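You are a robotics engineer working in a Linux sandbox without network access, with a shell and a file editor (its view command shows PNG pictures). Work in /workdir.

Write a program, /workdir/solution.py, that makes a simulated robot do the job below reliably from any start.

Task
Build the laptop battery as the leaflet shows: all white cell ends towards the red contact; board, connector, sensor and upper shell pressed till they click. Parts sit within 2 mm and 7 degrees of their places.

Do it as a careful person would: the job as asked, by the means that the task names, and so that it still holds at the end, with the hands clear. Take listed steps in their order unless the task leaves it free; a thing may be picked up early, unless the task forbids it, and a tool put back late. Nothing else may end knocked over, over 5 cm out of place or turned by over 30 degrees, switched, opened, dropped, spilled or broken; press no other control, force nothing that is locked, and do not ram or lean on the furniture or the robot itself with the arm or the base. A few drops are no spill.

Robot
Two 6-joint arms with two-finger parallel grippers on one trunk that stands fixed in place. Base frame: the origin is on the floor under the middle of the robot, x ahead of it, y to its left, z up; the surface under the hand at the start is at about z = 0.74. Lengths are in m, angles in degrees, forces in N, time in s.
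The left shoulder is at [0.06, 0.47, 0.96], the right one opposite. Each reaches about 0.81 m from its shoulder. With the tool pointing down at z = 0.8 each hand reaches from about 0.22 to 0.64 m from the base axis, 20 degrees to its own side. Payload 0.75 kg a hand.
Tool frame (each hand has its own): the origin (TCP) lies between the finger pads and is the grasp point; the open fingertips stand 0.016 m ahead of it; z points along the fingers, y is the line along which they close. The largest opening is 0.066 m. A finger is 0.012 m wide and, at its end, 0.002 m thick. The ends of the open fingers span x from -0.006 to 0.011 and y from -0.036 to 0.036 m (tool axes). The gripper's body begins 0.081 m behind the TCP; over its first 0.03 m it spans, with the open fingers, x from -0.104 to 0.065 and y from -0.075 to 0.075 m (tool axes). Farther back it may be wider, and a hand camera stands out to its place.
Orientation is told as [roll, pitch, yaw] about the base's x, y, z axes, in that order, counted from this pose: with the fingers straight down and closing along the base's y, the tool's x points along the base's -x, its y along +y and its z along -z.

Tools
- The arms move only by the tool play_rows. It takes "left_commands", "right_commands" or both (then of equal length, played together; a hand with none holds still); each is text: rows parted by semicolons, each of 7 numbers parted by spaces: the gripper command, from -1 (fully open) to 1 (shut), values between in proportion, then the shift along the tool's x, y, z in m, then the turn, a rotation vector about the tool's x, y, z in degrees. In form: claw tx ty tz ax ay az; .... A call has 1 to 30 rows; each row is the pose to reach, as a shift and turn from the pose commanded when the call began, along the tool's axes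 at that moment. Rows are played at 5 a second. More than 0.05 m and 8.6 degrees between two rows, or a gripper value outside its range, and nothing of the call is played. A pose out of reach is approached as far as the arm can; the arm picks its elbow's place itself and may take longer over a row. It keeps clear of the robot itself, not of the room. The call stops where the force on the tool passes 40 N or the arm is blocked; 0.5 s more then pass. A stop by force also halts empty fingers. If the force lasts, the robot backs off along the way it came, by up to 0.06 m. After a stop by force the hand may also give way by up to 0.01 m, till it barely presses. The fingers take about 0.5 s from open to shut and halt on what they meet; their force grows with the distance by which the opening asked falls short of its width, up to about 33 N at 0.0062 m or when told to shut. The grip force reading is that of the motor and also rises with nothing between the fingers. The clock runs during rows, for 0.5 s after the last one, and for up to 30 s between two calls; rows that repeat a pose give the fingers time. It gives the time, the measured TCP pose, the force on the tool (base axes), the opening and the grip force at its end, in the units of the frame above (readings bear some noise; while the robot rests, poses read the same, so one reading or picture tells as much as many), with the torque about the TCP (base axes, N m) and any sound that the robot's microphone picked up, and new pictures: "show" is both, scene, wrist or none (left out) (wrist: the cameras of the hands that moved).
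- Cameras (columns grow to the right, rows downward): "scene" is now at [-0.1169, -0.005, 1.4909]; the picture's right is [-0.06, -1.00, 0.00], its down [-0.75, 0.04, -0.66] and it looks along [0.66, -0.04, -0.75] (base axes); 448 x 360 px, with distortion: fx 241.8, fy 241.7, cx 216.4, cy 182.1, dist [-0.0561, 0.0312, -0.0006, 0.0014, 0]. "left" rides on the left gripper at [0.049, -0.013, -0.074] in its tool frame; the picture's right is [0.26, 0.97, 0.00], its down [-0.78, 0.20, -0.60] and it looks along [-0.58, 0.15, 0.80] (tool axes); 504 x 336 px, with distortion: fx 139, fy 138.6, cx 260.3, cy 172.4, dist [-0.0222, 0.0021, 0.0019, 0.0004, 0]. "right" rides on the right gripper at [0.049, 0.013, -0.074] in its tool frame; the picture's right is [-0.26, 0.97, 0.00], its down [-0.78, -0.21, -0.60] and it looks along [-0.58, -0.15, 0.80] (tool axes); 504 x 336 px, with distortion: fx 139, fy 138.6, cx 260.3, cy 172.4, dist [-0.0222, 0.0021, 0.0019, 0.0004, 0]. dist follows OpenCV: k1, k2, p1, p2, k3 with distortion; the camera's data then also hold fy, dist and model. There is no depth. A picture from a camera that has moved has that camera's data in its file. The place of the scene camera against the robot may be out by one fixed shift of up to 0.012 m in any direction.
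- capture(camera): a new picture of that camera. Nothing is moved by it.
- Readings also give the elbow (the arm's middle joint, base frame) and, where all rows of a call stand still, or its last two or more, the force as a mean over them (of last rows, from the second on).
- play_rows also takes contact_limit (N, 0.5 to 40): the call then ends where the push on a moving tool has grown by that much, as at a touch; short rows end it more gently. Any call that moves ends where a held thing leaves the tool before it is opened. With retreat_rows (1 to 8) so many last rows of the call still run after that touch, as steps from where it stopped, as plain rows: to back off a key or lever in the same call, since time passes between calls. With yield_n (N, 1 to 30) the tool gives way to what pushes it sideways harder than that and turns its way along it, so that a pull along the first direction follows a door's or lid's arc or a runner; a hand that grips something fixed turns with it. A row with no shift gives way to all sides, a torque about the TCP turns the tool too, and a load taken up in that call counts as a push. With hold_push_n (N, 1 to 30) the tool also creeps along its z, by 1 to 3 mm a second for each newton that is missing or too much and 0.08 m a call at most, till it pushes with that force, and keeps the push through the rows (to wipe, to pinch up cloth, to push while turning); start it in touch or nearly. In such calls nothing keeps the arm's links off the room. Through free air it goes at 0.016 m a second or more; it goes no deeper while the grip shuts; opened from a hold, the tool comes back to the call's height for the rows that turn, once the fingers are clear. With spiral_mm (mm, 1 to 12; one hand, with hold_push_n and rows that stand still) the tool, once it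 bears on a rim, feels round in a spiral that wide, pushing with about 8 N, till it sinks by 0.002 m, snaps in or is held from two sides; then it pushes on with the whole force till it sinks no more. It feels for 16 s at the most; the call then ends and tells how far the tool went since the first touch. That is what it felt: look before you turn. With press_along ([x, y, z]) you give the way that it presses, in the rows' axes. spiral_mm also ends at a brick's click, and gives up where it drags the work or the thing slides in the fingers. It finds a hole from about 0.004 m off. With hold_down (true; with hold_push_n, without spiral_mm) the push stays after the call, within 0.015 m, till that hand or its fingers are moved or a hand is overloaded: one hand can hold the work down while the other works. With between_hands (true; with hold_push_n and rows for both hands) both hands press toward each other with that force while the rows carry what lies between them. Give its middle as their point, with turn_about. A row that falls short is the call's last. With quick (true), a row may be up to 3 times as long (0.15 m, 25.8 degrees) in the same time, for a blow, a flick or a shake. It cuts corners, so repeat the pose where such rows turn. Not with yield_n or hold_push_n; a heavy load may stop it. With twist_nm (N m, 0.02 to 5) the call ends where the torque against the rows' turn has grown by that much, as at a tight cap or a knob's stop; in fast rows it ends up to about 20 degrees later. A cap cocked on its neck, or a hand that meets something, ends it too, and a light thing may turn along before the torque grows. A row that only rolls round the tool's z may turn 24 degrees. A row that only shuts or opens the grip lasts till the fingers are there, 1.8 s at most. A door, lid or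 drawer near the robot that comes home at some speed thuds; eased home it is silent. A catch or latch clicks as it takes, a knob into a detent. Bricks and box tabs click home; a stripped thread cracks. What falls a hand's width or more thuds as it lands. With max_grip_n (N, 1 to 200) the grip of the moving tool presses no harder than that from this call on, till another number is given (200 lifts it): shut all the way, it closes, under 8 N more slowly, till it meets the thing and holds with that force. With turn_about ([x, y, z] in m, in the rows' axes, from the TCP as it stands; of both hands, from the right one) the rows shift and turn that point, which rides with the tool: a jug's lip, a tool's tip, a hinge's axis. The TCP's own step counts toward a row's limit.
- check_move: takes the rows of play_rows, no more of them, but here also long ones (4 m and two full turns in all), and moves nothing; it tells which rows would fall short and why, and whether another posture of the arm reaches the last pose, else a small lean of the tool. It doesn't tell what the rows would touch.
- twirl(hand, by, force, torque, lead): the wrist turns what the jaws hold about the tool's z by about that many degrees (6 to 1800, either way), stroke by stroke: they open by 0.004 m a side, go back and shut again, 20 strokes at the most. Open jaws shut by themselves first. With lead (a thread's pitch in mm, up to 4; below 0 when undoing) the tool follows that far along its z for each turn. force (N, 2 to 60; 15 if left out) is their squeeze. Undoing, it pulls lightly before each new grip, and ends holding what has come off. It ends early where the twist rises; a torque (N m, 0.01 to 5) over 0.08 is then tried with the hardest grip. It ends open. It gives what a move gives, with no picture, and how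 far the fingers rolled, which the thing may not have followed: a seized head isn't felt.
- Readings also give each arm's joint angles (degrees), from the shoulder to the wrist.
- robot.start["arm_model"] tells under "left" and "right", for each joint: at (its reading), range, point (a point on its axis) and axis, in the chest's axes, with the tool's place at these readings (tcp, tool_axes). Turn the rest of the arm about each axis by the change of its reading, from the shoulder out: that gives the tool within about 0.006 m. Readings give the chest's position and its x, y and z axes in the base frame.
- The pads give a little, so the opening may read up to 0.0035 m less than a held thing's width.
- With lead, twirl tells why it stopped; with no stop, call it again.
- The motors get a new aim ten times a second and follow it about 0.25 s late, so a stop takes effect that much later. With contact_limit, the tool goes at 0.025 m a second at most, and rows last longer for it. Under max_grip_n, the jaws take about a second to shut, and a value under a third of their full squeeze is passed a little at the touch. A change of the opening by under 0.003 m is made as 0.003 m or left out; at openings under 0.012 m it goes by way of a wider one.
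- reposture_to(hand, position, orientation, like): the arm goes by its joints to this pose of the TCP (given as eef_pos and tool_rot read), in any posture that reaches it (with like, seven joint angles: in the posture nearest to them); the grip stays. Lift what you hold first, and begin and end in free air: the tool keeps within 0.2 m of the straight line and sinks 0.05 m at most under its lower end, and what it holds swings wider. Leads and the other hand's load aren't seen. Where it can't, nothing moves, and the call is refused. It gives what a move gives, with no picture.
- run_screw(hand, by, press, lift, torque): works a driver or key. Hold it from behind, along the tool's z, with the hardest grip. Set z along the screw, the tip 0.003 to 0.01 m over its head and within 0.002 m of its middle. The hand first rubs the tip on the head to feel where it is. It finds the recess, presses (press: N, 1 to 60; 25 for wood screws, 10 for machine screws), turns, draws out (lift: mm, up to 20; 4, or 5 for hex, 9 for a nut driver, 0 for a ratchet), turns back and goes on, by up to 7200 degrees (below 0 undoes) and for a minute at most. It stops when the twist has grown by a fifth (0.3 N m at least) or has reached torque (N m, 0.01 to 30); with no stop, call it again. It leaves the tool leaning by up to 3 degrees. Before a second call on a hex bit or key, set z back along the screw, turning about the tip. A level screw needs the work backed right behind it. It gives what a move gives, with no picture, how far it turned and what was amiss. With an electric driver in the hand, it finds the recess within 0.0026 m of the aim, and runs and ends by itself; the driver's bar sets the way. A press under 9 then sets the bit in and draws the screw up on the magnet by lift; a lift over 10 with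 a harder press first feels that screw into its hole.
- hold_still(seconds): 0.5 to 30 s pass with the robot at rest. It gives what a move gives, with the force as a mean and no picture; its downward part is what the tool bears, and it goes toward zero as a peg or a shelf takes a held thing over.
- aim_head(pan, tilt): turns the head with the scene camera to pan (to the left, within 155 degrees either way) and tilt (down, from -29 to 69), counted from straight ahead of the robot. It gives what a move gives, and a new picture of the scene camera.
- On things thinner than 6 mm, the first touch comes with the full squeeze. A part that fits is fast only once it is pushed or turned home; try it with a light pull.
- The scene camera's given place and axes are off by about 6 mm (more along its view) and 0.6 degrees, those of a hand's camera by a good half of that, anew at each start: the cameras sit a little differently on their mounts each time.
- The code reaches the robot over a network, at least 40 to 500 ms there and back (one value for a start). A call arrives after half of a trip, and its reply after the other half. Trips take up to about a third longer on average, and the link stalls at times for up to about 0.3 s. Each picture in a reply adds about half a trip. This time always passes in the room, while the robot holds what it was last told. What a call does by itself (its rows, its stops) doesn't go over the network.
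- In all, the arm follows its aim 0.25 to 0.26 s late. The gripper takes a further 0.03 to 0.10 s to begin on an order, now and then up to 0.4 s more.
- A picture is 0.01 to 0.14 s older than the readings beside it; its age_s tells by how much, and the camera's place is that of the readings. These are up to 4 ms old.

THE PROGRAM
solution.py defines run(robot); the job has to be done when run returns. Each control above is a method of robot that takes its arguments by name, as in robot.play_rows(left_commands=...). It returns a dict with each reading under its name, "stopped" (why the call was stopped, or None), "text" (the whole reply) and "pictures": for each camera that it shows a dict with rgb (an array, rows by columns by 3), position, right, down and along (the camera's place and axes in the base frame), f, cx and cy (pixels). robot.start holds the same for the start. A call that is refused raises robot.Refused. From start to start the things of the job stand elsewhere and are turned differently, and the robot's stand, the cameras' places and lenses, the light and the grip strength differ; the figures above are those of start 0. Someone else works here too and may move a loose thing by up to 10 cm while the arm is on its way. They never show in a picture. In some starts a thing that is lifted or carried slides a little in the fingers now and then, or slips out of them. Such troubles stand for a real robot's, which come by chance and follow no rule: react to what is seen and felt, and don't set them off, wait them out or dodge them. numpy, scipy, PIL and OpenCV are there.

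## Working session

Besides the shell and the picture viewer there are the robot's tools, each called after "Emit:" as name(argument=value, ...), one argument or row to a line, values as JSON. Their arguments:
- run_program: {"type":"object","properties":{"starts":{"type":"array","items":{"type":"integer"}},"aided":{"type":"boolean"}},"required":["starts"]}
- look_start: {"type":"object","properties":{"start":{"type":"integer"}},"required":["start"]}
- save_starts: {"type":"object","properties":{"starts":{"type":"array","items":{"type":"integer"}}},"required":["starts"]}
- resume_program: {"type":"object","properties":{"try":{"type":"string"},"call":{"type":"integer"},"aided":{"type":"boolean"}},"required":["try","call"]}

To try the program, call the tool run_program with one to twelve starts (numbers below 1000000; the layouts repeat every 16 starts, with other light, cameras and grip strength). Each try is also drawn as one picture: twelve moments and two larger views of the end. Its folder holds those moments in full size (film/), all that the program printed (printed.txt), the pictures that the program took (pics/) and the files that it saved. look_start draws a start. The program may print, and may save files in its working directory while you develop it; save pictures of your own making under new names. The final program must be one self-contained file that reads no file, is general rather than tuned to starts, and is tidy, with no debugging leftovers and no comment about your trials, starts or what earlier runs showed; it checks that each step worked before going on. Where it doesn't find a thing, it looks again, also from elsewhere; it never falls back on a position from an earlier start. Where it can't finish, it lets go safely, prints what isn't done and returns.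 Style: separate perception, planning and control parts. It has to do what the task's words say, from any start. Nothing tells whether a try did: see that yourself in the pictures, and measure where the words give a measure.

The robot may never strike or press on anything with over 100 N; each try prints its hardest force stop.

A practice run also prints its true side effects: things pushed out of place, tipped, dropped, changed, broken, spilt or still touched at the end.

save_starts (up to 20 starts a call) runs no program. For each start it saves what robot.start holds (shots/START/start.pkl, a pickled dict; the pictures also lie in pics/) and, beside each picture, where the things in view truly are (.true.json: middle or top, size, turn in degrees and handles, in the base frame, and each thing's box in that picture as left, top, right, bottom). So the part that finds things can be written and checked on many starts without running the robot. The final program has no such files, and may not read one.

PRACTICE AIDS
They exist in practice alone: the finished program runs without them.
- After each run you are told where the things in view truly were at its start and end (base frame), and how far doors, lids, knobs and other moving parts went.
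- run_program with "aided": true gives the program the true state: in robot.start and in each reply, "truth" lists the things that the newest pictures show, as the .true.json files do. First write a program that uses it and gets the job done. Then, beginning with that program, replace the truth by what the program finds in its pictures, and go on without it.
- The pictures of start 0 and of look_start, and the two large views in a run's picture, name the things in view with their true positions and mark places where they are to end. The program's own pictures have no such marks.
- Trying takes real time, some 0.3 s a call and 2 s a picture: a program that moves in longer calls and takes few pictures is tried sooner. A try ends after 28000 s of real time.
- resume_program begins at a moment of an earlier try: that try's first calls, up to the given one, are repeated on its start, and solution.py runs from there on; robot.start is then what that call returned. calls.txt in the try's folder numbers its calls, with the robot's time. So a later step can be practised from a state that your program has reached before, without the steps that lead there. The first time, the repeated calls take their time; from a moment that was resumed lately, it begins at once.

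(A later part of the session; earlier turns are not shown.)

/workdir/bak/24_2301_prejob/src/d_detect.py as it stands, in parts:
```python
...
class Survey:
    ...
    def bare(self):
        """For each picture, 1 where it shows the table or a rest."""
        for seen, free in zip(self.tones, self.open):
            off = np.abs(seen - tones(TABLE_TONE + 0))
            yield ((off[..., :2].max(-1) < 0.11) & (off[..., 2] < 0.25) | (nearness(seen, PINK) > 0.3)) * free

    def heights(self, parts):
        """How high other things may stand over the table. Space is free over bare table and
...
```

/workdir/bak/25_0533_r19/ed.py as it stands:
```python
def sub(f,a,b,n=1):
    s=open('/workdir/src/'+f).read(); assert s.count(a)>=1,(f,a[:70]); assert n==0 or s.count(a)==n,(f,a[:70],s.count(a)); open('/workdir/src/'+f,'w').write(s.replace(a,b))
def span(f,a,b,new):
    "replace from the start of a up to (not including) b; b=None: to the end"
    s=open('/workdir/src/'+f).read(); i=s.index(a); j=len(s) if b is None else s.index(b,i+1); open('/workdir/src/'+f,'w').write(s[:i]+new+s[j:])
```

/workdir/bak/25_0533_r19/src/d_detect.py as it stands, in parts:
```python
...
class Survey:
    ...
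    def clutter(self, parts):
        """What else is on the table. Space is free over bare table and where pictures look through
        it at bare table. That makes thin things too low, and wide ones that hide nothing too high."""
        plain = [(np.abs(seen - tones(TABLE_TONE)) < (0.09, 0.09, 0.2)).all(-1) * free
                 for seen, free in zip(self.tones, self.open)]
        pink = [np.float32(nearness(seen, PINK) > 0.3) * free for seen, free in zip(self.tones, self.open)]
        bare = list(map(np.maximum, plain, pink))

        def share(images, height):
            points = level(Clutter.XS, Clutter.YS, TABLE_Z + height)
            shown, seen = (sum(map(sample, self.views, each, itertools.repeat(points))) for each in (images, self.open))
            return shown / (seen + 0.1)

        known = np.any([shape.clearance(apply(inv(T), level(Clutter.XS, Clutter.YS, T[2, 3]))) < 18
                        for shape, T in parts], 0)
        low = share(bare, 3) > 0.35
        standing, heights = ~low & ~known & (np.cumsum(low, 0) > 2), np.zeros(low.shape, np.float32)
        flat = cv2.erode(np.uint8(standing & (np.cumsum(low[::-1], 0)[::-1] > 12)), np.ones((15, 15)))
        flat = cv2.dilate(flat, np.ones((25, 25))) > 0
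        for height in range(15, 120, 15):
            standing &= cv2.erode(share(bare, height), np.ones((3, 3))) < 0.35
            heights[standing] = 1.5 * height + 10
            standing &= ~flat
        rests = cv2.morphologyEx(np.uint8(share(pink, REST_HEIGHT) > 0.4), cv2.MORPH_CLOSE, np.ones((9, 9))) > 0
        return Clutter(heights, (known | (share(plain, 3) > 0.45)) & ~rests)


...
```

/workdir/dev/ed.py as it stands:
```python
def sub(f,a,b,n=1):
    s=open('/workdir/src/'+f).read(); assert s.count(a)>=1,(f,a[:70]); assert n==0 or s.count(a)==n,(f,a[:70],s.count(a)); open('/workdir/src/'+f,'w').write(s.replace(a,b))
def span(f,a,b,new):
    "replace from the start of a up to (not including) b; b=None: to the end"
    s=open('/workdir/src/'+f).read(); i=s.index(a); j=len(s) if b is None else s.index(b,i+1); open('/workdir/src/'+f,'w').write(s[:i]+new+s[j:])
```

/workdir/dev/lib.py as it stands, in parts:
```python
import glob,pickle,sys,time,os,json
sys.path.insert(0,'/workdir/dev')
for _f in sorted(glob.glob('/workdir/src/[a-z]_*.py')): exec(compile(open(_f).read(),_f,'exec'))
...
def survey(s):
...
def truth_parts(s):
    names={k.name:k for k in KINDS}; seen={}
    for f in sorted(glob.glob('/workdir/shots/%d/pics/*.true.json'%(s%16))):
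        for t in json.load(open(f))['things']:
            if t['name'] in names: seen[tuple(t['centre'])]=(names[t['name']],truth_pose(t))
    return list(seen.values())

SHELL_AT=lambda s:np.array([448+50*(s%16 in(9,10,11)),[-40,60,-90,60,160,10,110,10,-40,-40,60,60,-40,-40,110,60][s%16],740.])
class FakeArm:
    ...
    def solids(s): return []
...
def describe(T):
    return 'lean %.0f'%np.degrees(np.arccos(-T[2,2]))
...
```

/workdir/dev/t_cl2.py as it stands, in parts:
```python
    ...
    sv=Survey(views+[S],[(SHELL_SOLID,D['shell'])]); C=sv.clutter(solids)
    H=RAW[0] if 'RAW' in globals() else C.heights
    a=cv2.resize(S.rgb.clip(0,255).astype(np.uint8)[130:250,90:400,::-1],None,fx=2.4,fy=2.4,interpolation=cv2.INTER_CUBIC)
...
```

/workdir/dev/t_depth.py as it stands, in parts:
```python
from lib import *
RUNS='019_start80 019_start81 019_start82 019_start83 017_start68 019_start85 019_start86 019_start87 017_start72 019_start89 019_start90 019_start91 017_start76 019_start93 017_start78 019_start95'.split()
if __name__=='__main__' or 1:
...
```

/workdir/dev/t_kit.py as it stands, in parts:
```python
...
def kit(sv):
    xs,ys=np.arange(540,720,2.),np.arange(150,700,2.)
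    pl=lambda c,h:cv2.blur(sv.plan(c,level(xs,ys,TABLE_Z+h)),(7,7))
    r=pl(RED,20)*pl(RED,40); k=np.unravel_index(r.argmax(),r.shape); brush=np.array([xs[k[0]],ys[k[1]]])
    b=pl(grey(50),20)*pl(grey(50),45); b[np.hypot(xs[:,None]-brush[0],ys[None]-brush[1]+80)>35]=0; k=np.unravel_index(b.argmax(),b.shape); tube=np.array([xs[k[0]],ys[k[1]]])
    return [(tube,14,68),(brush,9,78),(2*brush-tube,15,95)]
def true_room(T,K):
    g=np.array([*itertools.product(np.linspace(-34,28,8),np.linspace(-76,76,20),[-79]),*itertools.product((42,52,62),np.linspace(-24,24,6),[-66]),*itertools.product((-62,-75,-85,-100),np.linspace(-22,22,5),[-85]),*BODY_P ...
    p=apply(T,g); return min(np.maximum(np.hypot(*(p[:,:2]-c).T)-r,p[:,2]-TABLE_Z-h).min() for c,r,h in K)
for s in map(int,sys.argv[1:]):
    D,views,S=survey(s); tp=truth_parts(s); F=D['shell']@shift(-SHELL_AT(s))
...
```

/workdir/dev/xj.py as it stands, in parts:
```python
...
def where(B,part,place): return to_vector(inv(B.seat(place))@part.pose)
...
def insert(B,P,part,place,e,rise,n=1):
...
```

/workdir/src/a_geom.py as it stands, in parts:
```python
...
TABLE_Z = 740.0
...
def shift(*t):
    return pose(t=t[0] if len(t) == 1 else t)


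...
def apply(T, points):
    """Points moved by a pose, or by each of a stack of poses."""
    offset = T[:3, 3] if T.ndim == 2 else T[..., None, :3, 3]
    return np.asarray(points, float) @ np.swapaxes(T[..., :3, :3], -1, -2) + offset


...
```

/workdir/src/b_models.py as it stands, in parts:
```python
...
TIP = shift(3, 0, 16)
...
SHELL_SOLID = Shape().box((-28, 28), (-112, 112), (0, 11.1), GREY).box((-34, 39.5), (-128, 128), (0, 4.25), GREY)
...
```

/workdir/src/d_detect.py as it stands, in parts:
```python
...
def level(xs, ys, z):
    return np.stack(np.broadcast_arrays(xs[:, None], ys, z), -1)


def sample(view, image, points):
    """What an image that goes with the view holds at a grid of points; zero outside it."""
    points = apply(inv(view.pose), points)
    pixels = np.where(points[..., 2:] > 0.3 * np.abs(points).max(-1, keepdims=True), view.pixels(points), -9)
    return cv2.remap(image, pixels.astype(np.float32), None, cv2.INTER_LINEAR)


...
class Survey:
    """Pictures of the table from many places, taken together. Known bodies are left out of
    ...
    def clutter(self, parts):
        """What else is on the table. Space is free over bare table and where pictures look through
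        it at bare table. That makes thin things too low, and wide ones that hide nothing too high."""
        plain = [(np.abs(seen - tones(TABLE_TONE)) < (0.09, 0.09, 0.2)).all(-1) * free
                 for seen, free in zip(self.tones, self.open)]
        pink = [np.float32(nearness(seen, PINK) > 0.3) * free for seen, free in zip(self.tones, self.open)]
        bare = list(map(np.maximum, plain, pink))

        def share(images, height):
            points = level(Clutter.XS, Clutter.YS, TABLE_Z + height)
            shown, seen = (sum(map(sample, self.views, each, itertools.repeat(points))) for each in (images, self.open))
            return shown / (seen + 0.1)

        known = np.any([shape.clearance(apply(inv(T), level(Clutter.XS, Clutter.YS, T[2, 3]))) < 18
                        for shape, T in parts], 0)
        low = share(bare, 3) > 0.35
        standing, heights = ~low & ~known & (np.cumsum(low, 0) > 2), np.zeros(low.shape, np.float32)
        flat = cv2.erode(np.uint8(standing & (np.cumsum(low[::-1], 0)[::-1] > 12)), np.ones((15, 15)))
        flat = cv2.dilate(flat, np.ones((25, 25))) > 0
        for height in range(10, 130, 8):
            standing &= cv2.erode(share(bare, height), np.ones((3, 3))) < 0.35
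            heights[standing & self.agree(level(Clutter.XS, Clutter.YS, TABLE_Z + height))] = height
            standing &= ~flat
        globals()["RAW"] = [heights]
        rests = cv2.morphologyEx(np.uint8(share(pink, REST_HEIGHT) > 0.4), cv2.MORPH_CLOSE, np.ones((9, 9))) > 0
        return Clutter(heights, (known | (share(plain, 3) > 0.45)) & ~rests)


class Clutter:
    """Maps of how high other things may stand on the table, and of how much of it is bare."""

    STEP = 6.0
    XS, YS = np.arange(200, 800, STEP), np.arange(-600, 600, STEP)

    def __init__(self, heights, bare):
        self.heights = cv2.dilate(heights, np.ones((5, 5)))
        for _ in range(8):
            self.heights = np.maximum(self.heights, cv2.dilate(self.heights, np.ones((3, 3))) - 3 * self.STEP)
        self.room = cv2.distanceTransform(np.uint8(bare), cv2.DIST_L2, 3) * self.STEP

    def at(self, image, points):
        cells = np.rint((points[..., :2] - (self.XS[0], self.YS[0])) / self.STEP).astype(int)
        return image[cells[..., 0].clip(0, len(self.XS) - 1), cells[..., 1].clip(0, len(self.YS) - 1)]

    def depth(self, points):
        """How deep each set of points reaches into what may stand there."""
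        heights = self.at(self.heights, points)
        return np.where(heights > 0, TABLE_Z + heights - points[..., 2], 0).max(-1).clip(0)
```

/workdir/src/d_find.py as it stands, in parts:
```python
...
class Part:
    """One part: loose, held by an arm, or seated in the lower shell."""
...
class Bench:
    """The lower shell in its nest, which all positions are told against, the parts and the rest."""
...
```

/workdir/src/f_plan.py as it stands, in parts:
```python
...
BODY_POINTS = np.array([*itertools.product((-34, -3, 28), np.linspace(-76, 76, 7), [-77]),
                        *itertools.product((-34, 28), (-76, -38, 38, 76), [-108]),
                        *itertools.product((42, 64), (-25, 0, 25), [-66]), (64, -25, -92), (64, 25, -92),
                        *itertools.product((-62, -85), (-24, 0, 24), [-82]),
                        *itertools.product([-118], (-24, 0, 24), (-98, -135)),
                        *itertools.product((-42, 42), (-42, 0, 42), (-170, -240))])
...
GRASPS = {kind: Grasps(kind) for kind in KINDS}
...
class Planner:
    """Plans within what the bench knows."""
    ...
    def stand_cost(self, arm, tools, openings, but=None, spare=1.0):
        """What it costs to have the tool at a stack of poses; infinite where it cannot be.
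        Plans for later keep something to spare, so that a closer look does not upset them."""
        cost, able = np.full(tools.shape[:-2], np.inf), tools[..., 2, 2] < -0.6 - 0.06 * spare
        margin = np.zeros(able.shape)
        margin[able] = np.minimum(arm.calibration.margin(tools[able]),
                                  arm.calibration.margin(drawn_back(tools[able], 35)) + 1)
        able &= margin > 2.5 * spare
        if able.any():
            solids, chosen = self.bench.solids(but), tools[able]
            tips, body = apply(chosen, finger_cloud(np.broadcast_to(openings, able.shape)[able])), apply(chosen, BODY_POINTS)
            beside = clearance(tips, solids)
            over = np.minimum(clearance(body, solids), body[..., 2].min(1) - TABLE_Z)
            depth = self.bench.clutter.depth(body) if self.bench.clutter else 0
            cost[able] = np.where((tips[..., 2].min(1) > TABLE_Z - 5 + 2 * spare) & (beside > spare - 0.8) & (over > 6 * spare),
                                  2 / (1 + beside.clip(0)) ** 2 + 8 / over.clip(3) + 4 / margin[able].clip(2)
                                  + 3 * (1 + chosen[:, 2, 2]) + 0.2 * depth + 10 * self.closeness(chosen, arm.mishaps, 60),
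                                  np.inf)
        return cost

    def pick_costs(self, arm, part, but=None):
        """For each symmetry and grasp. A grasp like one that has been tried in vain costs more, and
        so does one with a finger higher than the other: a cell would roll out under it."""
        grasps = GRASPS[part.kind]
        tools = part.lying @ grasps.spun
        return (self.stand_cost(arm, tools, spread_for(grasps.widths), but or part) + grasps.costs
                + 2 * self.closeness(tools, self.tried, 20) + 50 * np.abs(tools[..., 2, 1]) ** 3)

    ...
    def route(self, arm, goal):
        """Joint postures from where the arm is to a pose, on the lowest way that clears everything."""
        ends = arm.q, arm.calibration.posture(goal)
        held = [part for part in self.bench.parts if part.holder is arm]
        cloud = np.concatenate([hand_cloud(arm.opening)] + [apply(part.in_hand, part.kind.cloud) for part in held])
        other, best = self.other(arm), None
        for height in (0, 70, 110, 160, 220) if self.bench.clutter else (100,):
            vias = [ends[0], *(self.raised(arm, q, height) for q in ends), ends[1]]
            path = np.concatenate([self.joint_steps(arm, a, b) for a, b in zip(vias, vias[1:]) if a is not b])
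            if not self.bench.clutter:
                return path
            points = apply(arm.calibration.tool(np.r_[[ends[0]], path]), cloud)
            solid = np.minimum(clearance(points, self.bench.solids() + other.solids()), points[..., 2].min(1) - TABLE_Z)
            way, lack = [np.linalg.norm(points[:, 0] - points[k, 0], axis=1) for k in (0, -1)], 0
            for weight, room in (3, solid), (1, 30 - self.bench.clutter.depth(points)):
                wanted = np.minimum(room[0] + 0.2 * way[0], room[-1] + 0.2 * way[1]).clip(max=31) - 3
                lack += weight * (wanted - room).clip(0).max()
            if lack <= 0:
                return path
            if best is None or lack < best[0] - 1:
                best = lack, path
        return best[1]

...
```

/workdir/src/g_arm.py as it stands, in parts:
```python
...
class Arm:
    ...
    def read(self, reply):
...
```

View /workdir/v/a.png

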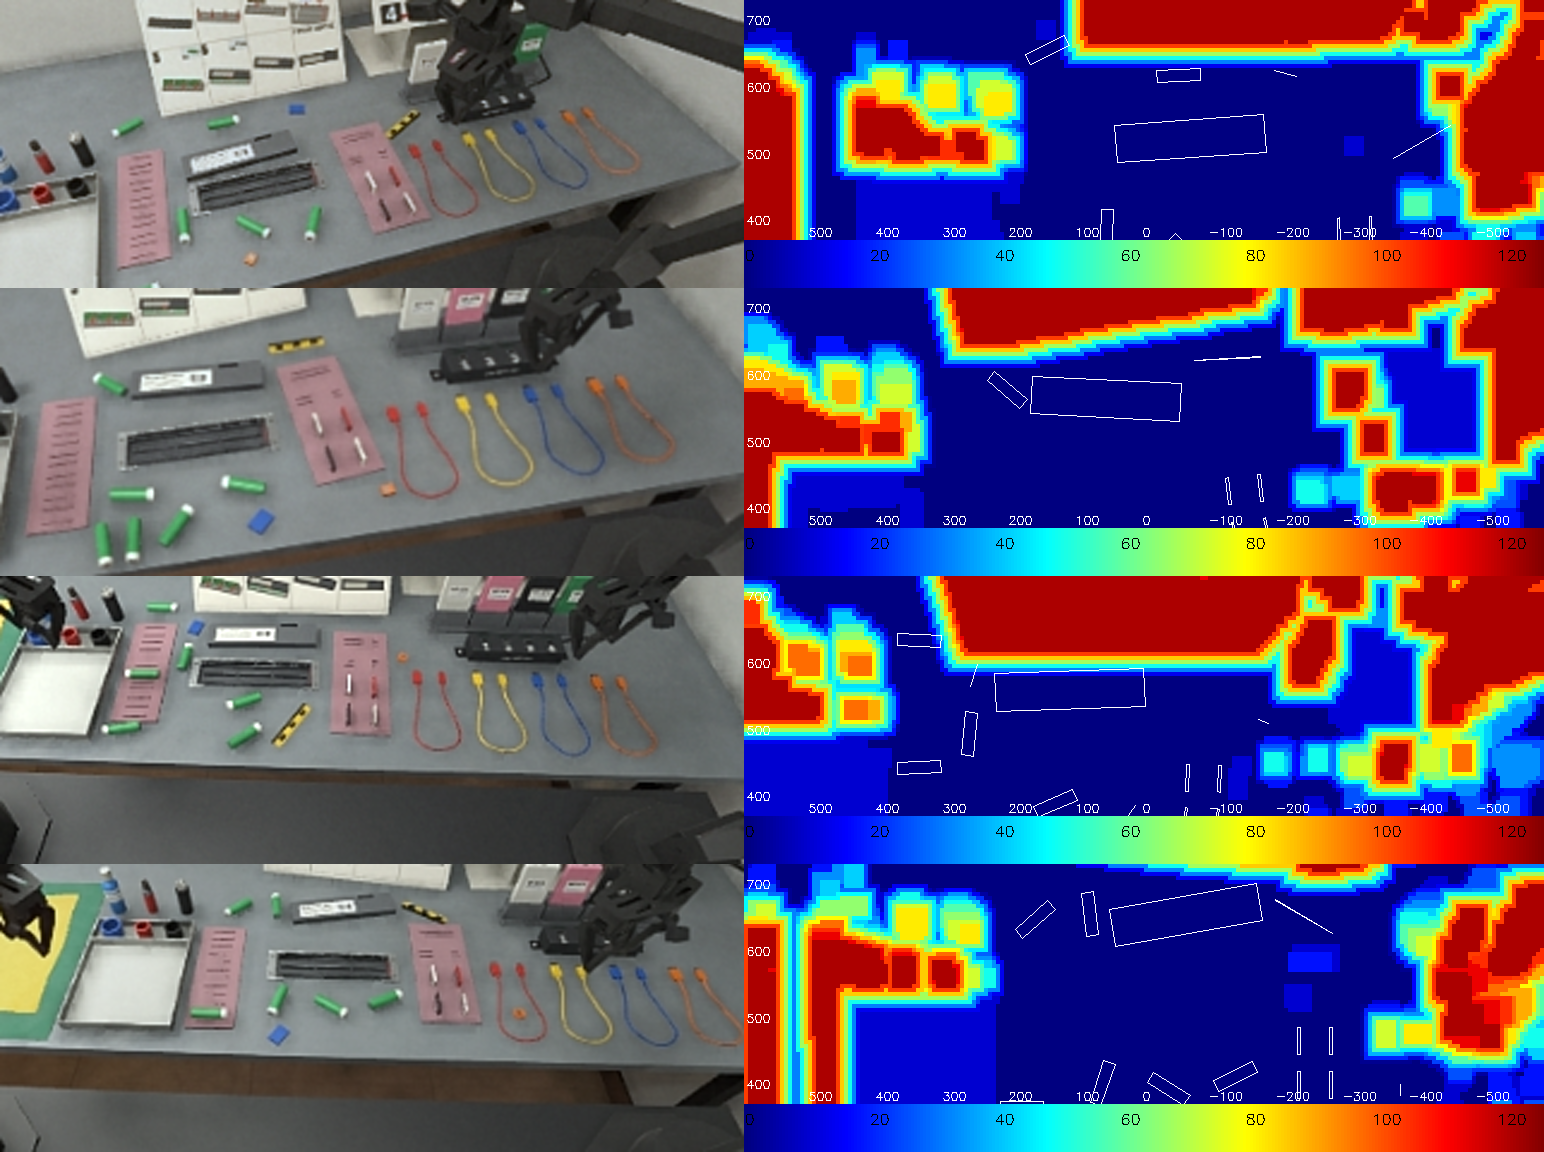

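```bash
cd /workdir && cp /tmp/d_detect.keep src/d_detect.py && python3 - <<'E'
import sys; sys.path.insert(0,'/workdir/dev')
from ed import *
span('d_detect.py','        for height in range(15, 120, 15):','        rests = ','''        for height in range(10, 130, 8):
            points = level(Clutter.XS, Clutter.YS, TABLE_Z + height)
            through = [cv2.erode(sample(view, image, points), np.ones((3, 3))) for view, image in zip(self.views, bare)]
            standing &= (cv2.erode(share(bare, height), np.ones((3, 3))) < 0.35) & (np.max(through, 0) < 0.9)
            heights[standing] = height + 10
            standing &= ~flat
''')
span('d_detect.py','        self.heights = cv2.dilate(heights, np.ones((5, 5)))','        self.room =','''        self.heights = cv2.dilate(heights, np.ones((3, 3)))
        for _ in range(12):
            self.heights = np.maximum(self.heights, cv2.dilate(self.heights, np.ones((3, 3))) - 2 * self.STEP)
''')
E
dev/py dev/t_kit.py 18 21 24 25 27; dev/py dev/t_cl2.py 18 19 22 25
```

```text
2 [[592.0, 228.0], [592.0, 300.0]] cell(662,142) c4.1 d0 room 11 [best room 20 c9.8 d20]
5 [[582.0, 326.0], [580.0, 400.0]] cell(645,280) c0.9 d0 room 10 [best room 31 c4.3 d3]
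8 [[584.0, 282.0], [582.0, 352.0]] cell(610,218) c0.6 d0 room 13 [best room 35 c8.6 d0]
9 [[664.0, 274.0], [646.0, 348.0]] 
11 [[648.0, 378.0], [638.0, 446.0]] cell(704,324) c4.7 d7 room 7 [best room 23 c8.9 d4]
```

View /workdir/v/a.png

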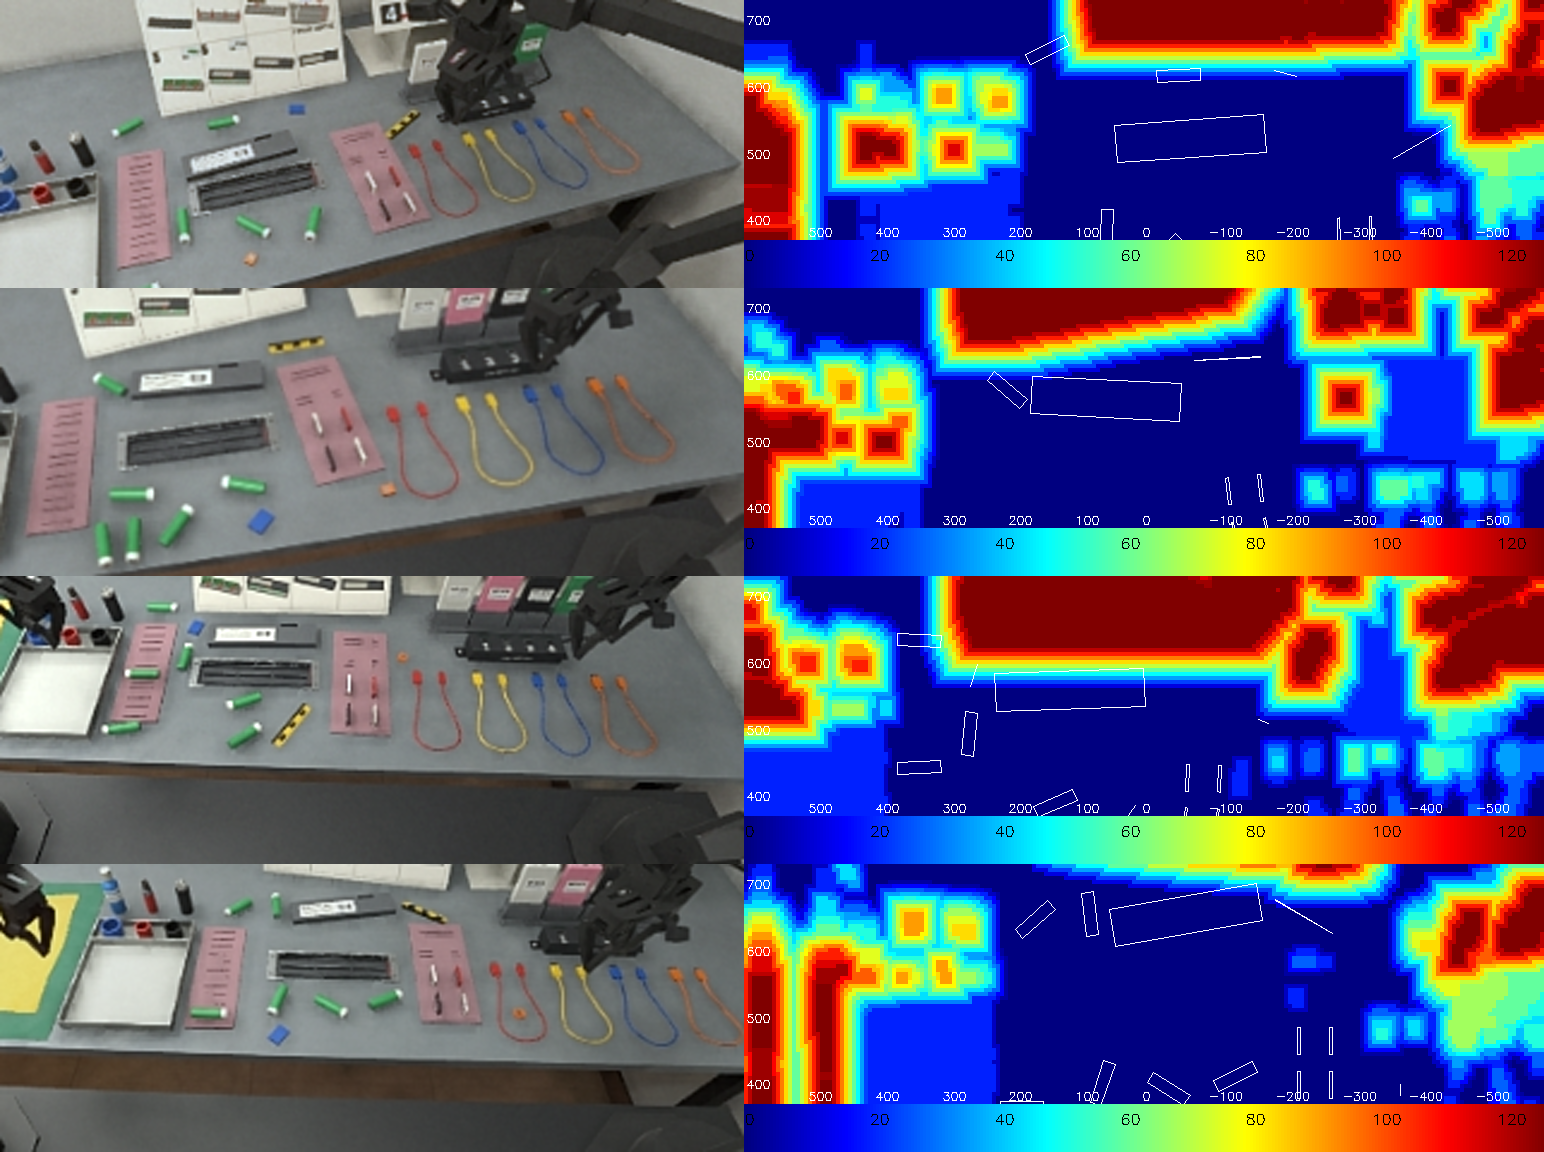

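```bash
cd /workdir && python3 - <<'E'
import sys; sys.path.insert(0,'/workdir/dev')
from ed import *
sub('d_detect.py','''            standing &= (cv2.erode(share(bare, height), np.ones((3, 3))) < 0.35) & (np.max(through, 0) < 0.9)
            heights[standing] = height + 10
''','''            standing &= cv2.erode(share(bare, height), np.ones((3, 3))) < 0.35
            heights[standing & (np.max(through, 0) < 0.9)] = 1.2 * height + 10
''')
sub('f_plan.py','0.2 * depth','0.15 * depth')
E
dev/py dev/t_kit.py 18 21 24 25 27; dev/py dev/t_cl2.py 18 19 22 25; sed -i 's/(H\*2)/(H*2)/' dev/t_cl2.py
```

```text
2 [[592.0, 228.0], [592.0, 300.0]] cell(662,142) c8.4 d42 room 1 [best room 20 c11.2 d37]
5 [[582.0, 326.0], [580.0, 400.0]] cell(645,280) c2.4 d10 room 17 [best room 31 c7.8 d28]
8 [[584.0, 282.0], [582.0, 352.0]] cell(610,218) c1.2 d0 room 22 [best room 35 c8.6 d0]
9 [[664.0, 274.0], [646.0, 348.0]] 
11 [[648.0, 378.0], [638.0, 446.0]] cell(704,324) c6.8 d23 room 7 [best room 23 c12.4 d29]
```

```bash
cd /workdir && cat > dev/t_kit2.py <<'E'
from lib import *
src=open('/workdir/dev/t_kit.py').read(); exec(src[src.index('def kit'):src.index('for s in map')])
RUNS='019_start80 019_start81 019_start82 019_start83 017_start68 019_start85 019_start86 019_start87 017_start72 019_start89 019_start90 019_start91 017_start76 019_start93 017_start78 019_start95'.split()
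for s in(18,21,24,25,27):
    D,views,S=survey(s); tp=truth_parts(s); F=D['shell']@shift(-SHELL_AT(s))
    B=Bench(); B.shell=D['shell']; B.parts=[Part(k,F@T) for k,T in tp]
    sv=Survey(views+[S],[(SHELL_SOLID,D['shell'])]); C=sv.clutter(B.solids()); K=kit(sv)
    arms=[FakeArm('left'),FakeArm('right')]; P=Planner(B,arms)
    p=min(B.parts,key=lambda p:min(np.linalg.norm(p.lying[:2,3]-c) for c,r,h in K))
    G=GRASPS[p.kind]; cs=P.pick_costs(arms[0],p); Ts=(p.lying@G.spun).reshape(-1,4,4); cs=cs.ravel(); o=np.argsort(cs)[:600]; o=o[np.isfinite(cs[o])]
    rooms=np.array([true_room(Ts[k],K) for k in o]); pts=apply(Ts[o],BODY_POINTS); d=(TABLE_Z+C.at(C.heights,pts)-pts[...,2]).clip(0)*(C.at(C.heights,pts)>0)
    out=[]
    for name,pen in(('none',0*d[:,0]),('max.15',.15*d.max(1)),('max.4',.4*d.max(1)),('l2.1',.1*np.linalg.norm(d,axis=1)),('l2.25',.25*np.linalg.norm(d,axis=1)),('sum.03',.03*d.sum(1)),('sum.08',.08*d.sum(1))):
        j=(cs[o]+pen).argmin(); out.append('%s: c%.1f+%.1f room %.0f'%(name,cs[o[j]],pen[j],rooms[j]))
    print(s%16,len(o),' | '.join(out))
    if s in(18,27):
        for j in np.argsort(cs[o])[:14]: T=Ts[o[j]]; print('    c%.1f room %.0f max %.0f sum %.0f'%(cs[o[j]],rooms[j],d[j].max(),d[j].sum()),describe(T),(T@TIP)[:3,3],'x',T[:3,0],'worst',BODY_POINTS[d[j].argmax()],pts[j,d[j].argmax()].round())
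E
dev/py dev/t_kit2.py
```

```text
2 91 none: c2.1+0.0 room -4 | max.15: c2.1+6.3 room 1 | max.4: c2.1+16.7 room 1 | l2.1: c2.3+6.7 room -8 | l2.25: c5.7+12.6 room 20 | sum.03: c2.3+4.1 room -8 | sum.08: c5.7+6.8 room 20
    c2.1 room -4 max 65 sum 466 lean 31 [658.45 150.47 746.05] x [ 0.3  -0.82  0.49] worst [-118.    0.  -98.] [582. 293. 784.]
    c2.1 room -6 max 67 sum 259 lean 31 [658.45 150.47 746.05] x [-0.3   0.82 -0.49] worst [ 64. -25. -66.] [589. 221. 782.]
    c2.1 room 1 max 42 sum 203 lean 22 [650.41 166.95 746.05] x [ 0.36 -0.87  0.34] worst [-118.   24.  -98.] [552. 289. 807.]
    c2.2 room -9 max 55 sum 427 lean 31 [662.47 142.23 746.05] x [ 0.3  -0.82  0.49] worst [-62.  24. -82.] [587. 223. 793.]
    c2.2 room -2 max 42 sum 211 lean 22 [654.43 158.71 746.05] x [ 0.36 -0.87  0.34] worst [-118.   24.  -98.] [556. 281. 807.]
    c2.2 room -3 max 69 sum 451 lean 31 [654.43 158.71 746.05] x [ 0.3  -0.82  0.49] worst [-118.   24.  -98.] [556. 291. 780.]
    c2.3 room -9 max 57 sum 258 lean 31 [654.43 158.71 746.05] x [-0.3   0.82 -0.49] worst [ 64. -25. -66.] [585. 229. 782.]
    c2.3 room -8 max 44 sum 138 lean 22 [650.41 166.95 746.05] x [-0.36  0.87 -0.34] worst [ 42. -25. -66.] [590. 209. 804.]
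    c2.3 room -4 max 67 sum 189 lean 31 [662.47 142.23 746.05] x [-0.3   0.82 -0.49] worst [ 64. -25. -66.] [593. 213. 782.]
    c2.5 room -2 max 52 sum 457 lean 30 [649.94 166.72 746.  ] x [ 0.38 -0.78  0.5 ] worst [-118.    0.  -98.] [579. 312. 784.]
    c2.6 room 0 max 64 sum 384 lean 30 [653.96 158.48 746.  ] x [ 0.38 -0.78  0.5 ] worst [-118.    0.  -98.] [583. 304. 784.]
    c2.6 room -4 max 57 sum 521 lean 31 [650.41 166.95 746.05] x [ 0.3  -0.82  0.49] worst [-118.   24.  -98.] [552. 299. 780.]
    c2.6 room -9 max 56 sum 256 lean 31 [650.41 166.95 746.05] x [-0.3   0.82 -0.49] worst [ 42. -25. -66.] [587. 219. 792.]
    c2.6 room -11 max 43 sum 187 lean 30 [649.94 166.72 746.  ] x [-0.38  0.78 -0.5 ] worst [ 64. -25. -66.] [586. 240. 787.]
5 286 none: c0.8+0.0 room 5 | max.15: c0.9+1.5 room 17 | max.4: c2.8+0.3 room 11 | l2.1: c0.9+1.1 room 17 | l2.25: c2.8+0.2 room 11 | sum.03: c0.9+0.5 room 17 | sum.08: c0.9+1.2 room 17
8 277 none: c0.6+0.0 room 13 | max.15: c1.2+0.0 room 22 | max.4: c1.2+0.0 room 22 | l2.1: c1.2+0.0 room 22 | l2.25: c1.2+0.0 room 22 | sum.03: c0.6+0.4 room 13 | sum.08: c1.2+0.0 room 22
9 131 none: c1.5+0.0 room 24 | max.15: c1.6+0.0 room 28 | max.4: c1.6+0.0 room 28 | l2.1: c1.6+0.0 room 28 | l2.25: c1.6+0.0 room 28 | sum.03: c1.6+0.0 room 28 | sum.08: c1.6+0.0 room 28
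11 115 none: c2.9+0.0 room 2 | max.15: c3.3+3.5 room 7 | max.4: c3.3+9.4 room 7 | l2.1: c3.3+4.5 room 7 | l2.25: c4.2+9.5 room -1 | sum.03: c4.2+1.8 room -1 | sum.08: c4.2+4.8 room -1
    c2.9 room 2 max 40 sum 181 lean 22 [705.02 324.11 746.18] x [ 0.04 -0.99  0.16] worst [-34.    50.67 -77.  ] [623. 368. 809.]
    c2.9 room -2 max 38 sum 122 lean 22 [705.02 324.11 746.18] x [-0.04  0.99 -0.16] worst [ 28.   -50.67 -77.  ] [624. 357. 811.]
    c3.0 room -3 max 34 sum 163 lean 22 [704.06 333.22 746.18] x [ 0.04 -0.99  0.16] worst [-85.  24. -82.] [643. 431. 814.]
    c3.0 room -1 max 38 sum 124 lean 22 [704.06 333.22 746.18] x [-0.04  0.99 -0.16] worst [ 28.   -50.67 -77.  ] [623. 366. 811.]
    c3.1 room 6 max 40 sum 160 lean 22 [705.98 314.99 746.18] x [ 0.04 -0.99  0.16] worst [-34.    50.67 -77.  ] [624. 359. 809.]
    c3.1 room -4 max 29 sum 124 lean 22 [705.98 314.99 746.18] x [-0.04  0.99 -0.16] worst [ 42. -25. -66.] [652. 362. 807.]
    c3.1 room 9 max 32 sum 118 lean 20 [704.06 333.22 746.18] x [ 0.1  -0.99  0.  ] worst [-34.    50.67 -77.  ] [621. 362. 816.]
    c3.1 room -6 max 34 sum 226 lean 22 [703.1  342.34 746.18] x [ 0.04 -0.99  0.16] worst [ -3.    50.67 -77.  ] [623. 356. 814.]
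    c3.2 room -2 max 38 sum 175 lean 22 [703.1  342.34 746.18] x [-0.04  0.99 -0.16] worst [ 28.   -50.67 -77.  ] [622. 375. 811.]
    c3.2 room 0 max 32 sum 142 lean 20 [703.1  342.34 746.18] x [ 0.1  -0.99  0.  ] worst [-34.    50.67 -77.  ] [620. 371. 816.]
    c3.2 room -6 max 45 sum 216 lean 28 [705.02 324.11 746.18] x [ 0.02  0.95 -0.32] worst [ 28.   -50.67 -77.  ] [625. 371. 803.]
    c3.2 room -4 max 52 sum 277 lean 28 [705.02 324.11 746.18] x [-0.02 -0.95  0.32] worst [-85.  24. -82.] [649. 435. 796.]
    c3.3 room 7 max 32 sum 96 lean 20 [703.1  342.34 746.18] x [-0.1   0.99  0.  ] worst [ 28.   -50.67 -77.  ] [622. 359. 816.]
    c3.3 room -5 max 35 sum 242 lean 28 [704.06 333.22 746.18] x [ 0.02  0.95 -0.32] worst [ -3.   -50.67 -77.  ] [624. 351. 813.]
```

```bash
cd /workdir && sed -i "s/H=RAW\[0\] if 'RAW' in globals() else C.heights/import lib; H=lib.RAW[0]/" dev/t_cl2.py && python3 - <<'E'
import sys; sys.path.insert(0,'/workdir/dev')
from ed import *
sub('d_detect.py','        rests = ','        globals()["RAW"] = [heights]\n        rests = ')
E
dev/py dev/t_cl2.py 18 21 22 27; sed -i '/"RAW"/d' src/d_detect.py
```

```text
(no output)
```

View /workdir/v/a.png

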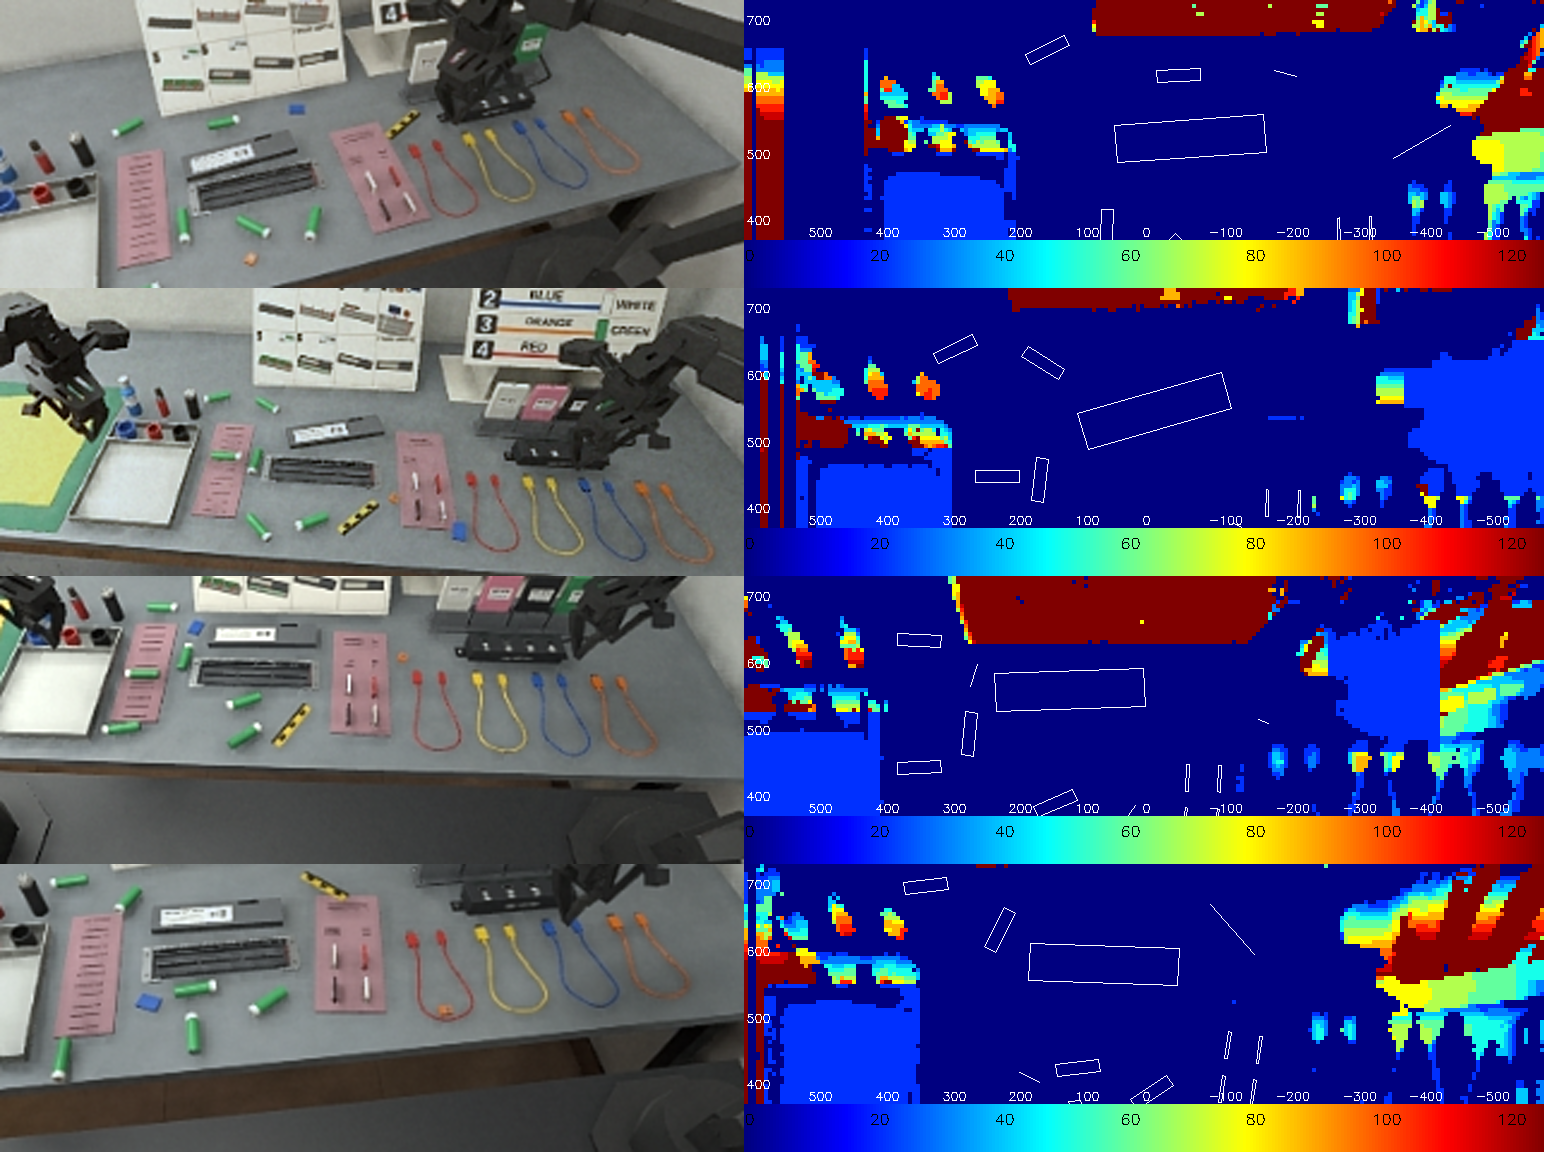

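```bash
cd /workdir && python3 - <<'E'
import sys; sys.path.insert(0,'/workdir/dev')
from ed import *
span('d_detect.py','class Clutter:','    def at(self, image','''class Clutter:
    """Maps of how high other things may stand on the table, and of how much of it is bare.
    Posts, which stand alone and are easily tipped, are told from the rest."""

    STEP = 6.0
    XS, YS = np.arange(200, 800, STEP), np.arange(-600, 600, STEP)

    def __init__(self, heights, bare):
        _, labels, stats, _ = cv2.connectedComponentsWithStats(np.uint8(heights > 0), connectivity=4)
        alone = stats[labels, cv2.CC_STAT_AREA] < 80
        self.posts, self.rest = self.sloped(heights * alone), self.sloped(heights * ~alone)
        self.room = cv2.distanceTransform(np.uint8(bare), cv2.DIST_L2, 3) * self.STEP

    def sloped(self, heights):
        heights = cv2.dilate(heights, np.ones((3, 3)))
        for _ in range(12):
            heights = np.maximum(heights, cv2.dilate(heights, np.ones((3, 3))) - 2 * self.STEP)
        return heights

''')
span('d_detect.py','    def depth(self, points):',None,'''    def depth(self, points):
        """How deep each set of points reaches into what may stand there; posts count most."""
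        posts, rest = (np.where(heights > 0, TABLE_Z + heights - points[..., 2], 0).max(-1).clip(0)
                       for heights in (self.at(self.posts, points), self.at(self.rest, points)))
        return posts + 0.3 * rest
''')
sub('f_plan.py','0.15 * depth','0.3 * depth')
sub('f_plan.py','30 - self.bench.clutter.depth(points)','30 - self.bench.clutter.depth(points - 20 * Z)')
E
tail -5 src/d_detect.py; dev/py dev/t_kit.py 18 21 24 25 27
```

```text
    def depth(self, points):
        """How deep each set of points reaches into what may stand there; posts count most."""
        posts, rest = (np.where(heights > 0, TABLE_Z + heights - points[..., 2], 0).max(-1).clip(0)
                       for heights in (self.at(self.posts, points), self.at(self.rest, points)))
        return posts + 0.3 * rest
2 [[592.0, 228.0], [592.0, 300.0]] cell(662,142) c12.2 d27 room 11 [best room 20 c16.8 d37]
5 [[582.0, 326.0], [580.0, 400.0]] cell(645,280) c3.0 d1 room 11 [best room 31 c6.2 d8]
8 [[584.0, 282.0], [582.0, 352.0]] cell(610,218) c1.2 d0 room 22 [best room 35 c8.6 d0]
9 [[664.0, 274.0], [646.0, 348.0]] 
11 [[648.0, 378.0], [638.0, 446.0]] cell(704,324) c12.1 d29 room 7 [best room 23 c15.8 d26]
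```

```bash
cd /workdir && awk '/=== STEP 4/,/=== STEP 5/' runs/019_start83/log.txt | grep -v "shell left\|shell right\|found" | sed -n 1,62p | cut -c1-150; dev/py dev/at.py 019_start83 578 -142 745 245 372 70 230
```

```text
[228 475] === STEP 4 control board cpu 64
[228 475] plan control board inf None [637.0 -137.5 743.1]
[228 475] pull right [653.7 -157.7 758.2] [0.5 0.1 -0.8] [-63.0 0.0 -0.0]
[229 481]  fit 97 lying control board agr 0.32 len 553 [5.1 -2.9 0.7 -0.7 -5.1 2.1] share 0.70 [0.0 -346.9]
[229 481]    truth lying err [-0.9 -0.4 0.8] tool [0.3 0.3 -1.2] start off 6.5 tilt 93 
[229 481]  fit 98 lying control board agr -0.02 len 222 [-0.5 0.7 0.8 -0.4 -3.3 -3.6] share -1.11 [0.0 -7.4]
[229 481]    truth lying err [-6.5 43.2 0.9] tool [-43.1 6.9 1.5] start off 42.9 tilt 93 UNSEEN
[229 481]  fit 99 lying control board agr 0.20 len 413 [3.0 0.8 2.5 -1.6 -3.0 1.8] share 0.24 [0.0 -183.7]
[229 481]    truth lying err [-3.0 23.3 2.6] tool [-23.5 2.2 -0.7] start off 23.3 tilt 93 
[229 481]  fit 100 lying control board agr 0.32 len 555 [4.9 16.7 1.2 -1.1 -4.3 1.9] share 0.70 [0.0 -352.1]
[229 481]    truth lying err [-1.1 -0.8 1.3] tool [0.5 0.3 -1.8] start off 18.5 tilt 93 
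[229 481]  fit 101 lying control board agr 0.16 len 865 [5.7 4.5 2.2 -0.9 -3.7 1.9] share -0.72 [0.0 -261.3]
[229 481]    truth lying err [-0.3 -33.0 2.3] tool [32.4 -2.2 -6.4] start off 38.0 tilt 93 UNSEEN
[234 492] pulled [-1.9 -0.8 -0.4]
[238 498]  fit 102 lying control board agr 0.28 len 521 [7.8 -1.4 -2.3 -5.3 -2.9 34.8] share 0.73 [0.0]
[238 498]    truth lying err [2.4 1.1 -2.2] tool [-0.6 -0.6 3.3] start off 6.0 tilt 93 
[238 498]  fit 103 lying control board agr 0.20 len 301 [-15.9 -0.9 -3.5 -11.9 3.1 28.5] share 0.13 [0.0]
[238 498]    truth lying err [-0.3 35.7 -3.4] tool [-34.9 2.7 7.8] start off 39.7 tilt 93 
[238 498]  fit 104 lying control board agr 0.18 len 297 [-5.3 5.3 -2.0 -18.2 6.2 22.0] share 0.27 [0.0]
[238 498]    truth lying err [-0.2 24.9 -1.9] tool [-24.3 1.5 5.1] start off 20.2 tilt 93 
[238 498]  fit 105 lying control board agr 0.05 len 619 [1.1 0.3 -5.3 -7.7 -3.9 4.5] share -4.03 [0.0]
[238 498]    truth lying err [-14.8 -14.3 -5.2] tool [13.6 14.9 -6.6] start off 21.5 tilt 93 UNSEEN
[238 498]  fit 106 lying control board agr 0.04 len 771 [7.0 8.5 -0.5 -6.0 -5.7 4.6] share -4.05 [0.0]
[238 498]    truth lying err [-19.4 -23.0 -0.4] tool [21.2 15.6 -14.5] start off 41.1 tilt 93 UNSEEN
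[238 498] plan control board 7.6 (right,False) (left,True) [601.4 -138.9 741.8]
[239 502]  fit 107 lying control board agr 0.27 len 675 [-2.1 -1.6 3.2 2.6 6.1 3.2] share 0.44 [0.0]
[239 502]    truth lying err [0.3 -0.5 2.0] tool [-0.1 -0.4 -2.0] start off 2.9 tilt 93 
[239 502]  fit 108 lying control board agr 0.19 len 460 [-3.4 -9.8 4.7 1.0 4.8 2.7] share 0.08 [0.0]
[239 502]    truth lying err [-3.1 31.1 0.5] tool [-30.3 1.1 7.8] start off 41.2 tilt 93 
[239 502]  fit 109 lying control board agr 0.27 len 675 [-1.0 -21.1 4.2 3.0 5.1 3.3] share 0.45 [0.0]
[239 502]    truth lying err [0.3 -0.1 1.5] tool [-0.3 -0.4 -1.4] start off 21.3 tilt 93 
[239 502]  fit 110 lying control board agr 0.27 len 684 [-3.3 17.8 2.3 2.1 7.1 3.0] share 0.44 [0.0]
[239 502]    truth lying err [0.2 -1.0 2.6] tool [0.3 -0.3 -2.8] start off 19.1 tilt 93 
[239 502]  fit 111 lying control board agr 0.13 len 943 [-0.5 6.5 0.7 2.6 3.0 3.3] share -1.35 [0.0]
[239 502]    truth lying err [4.0 -32.2 2.5] tool [30.6 -2.1 -10.9] start off 39.0 tilt 93 UNSEEN
[239 502] plan control board 18.3 (right,False) (left,True) [599.3 -140.5 745.0]
[239 502] pull right [621.3 -158.1 762.8] [0.2 0.1 -1.0] [-37.8 -4.3 -0.0]
[240 507]  fit 112 lying control board agr 0.38 len 526 [0.3 0.7 -1.0 0.8 -1.0 0.1] share 0.54 [0.0]
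[240 507]    truth lying err [0.6 0.3 1.0] tool [0.1 -0.9 -0.8] start off 2.0 tilt 93 
[240 507]  fit 113 lying control board agr 0.29 len 348 [1.1 -6.7 -2.5 -4.5 -0.3 0.1] share 0.08 [0.0]
[240 507]    truth lying err [-3.2 32.6 -1.4] tool [-29.8 -12.7 5.0] start off 39.5 tilt 93 
[240 507]  fit 114 lying control board agr 0.38 len 524 [2.6 -18.9 -0.9 1.1 -0.9 0.1] share 0.54 [0.0]
[240 507]    truth lying err [0.6 0.5 0.6] tool [-0.1 -0.9 -0.4] start off 19.6 tilt 93 
[240 507]  fit 115 lying control board agr 0.38 len 527 [-1.9 20.4 -1.1 0.6 -1.0 0.1] share 0.54 [0.0]
[240 507]    truth lying err [0.6 0.1 1.3] tool [0.2 -0.9 -1.0] start off 20.6 tilt 93 
[240 507]  fit 116 lying control board agr 0.19 len 724 [-0.5 8.4 -1.1 0.0 0.6 0.2] share -0.75 [0.0]
[240 507]    truth lying err [4.3 -31.7 1.7] tool [29.6 11.3 -4.9] start off 40.6 tilt 93 UNSEEN
[244 516] pulled [-0.9 0.0 2.1]
[248 522]  fit 117 lying control board agr 0.28 len 602 [-0.6 -1.2 -1.0 0.4 -10.6 16.4] share 0.60 [0.0]
[248 522]    truth lying err [0.2 0.7 0.9] tool [-0.5 -0.7 -0.7] start off 2.8 tilt 93 
[248 522]  fit 118 lying control board agr 0.23 len 394 [-11.3 -9.4 -1.6 -6.7 3.8 16.1] share -0.01 [0.0]
[248 522]    truth lying err [-3.1 31.8 -0.5] tool [-29.0 -12.4 4.7] start off 42.0 tilt 93 
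[248 522]  fit 119 lying control board agr 0.28 len 602 [-4.3 -20.8 -0.7 0.5 -10.6 16.4] share 0.60 [0.0]
[248 522]    truth lying err [0.2 0.7 0.8] tool [-0.5 -0.7 -0.6] start off 22.0 tilt 93 
[248 522]  fit 120 lying control board agr 0.28 len 602 [3.1 18.4 -1.4 0.3 -10.5 16.4] share 0.60 [0.0]
[248 522]    truth lying err [0.2 0.6 1.0] tool [-0.4 -0.7 -0.8] start off 18.2 tilt 93 
[248 522]  fit 121 lying control board agr 0.21 len 828 [10.2 5.4 0.7 -1.5 -13.9 16.4] share -0.82 [0.0]
[248 522]    truth lying err [3.5 -32.0 3.5] tool [29.4 11.3 -7.5] start off 38.1 tilt 93 UNSEEN
[248 522] plan control board 4.0 (right,False) (left,True) [575.2 -144.3 743.9]
[250 531]  fit 122 lying control board agr 0.35 len 812 [0.1 0.1 -0.0 1.7 -2.6 0.3] share 0.86 [0.0]
[250 531]    truth lying err [0.2 0.8 0.9] tool [0.8 0.5 -0.9] start off 1.1 tilt 93 
[250 531]  fit 123 lying control board agr 0.25 len 802 [0.6 -7.8 1.5 2.3 -2.1 0.4] share 0.43 [0.0]
27
```

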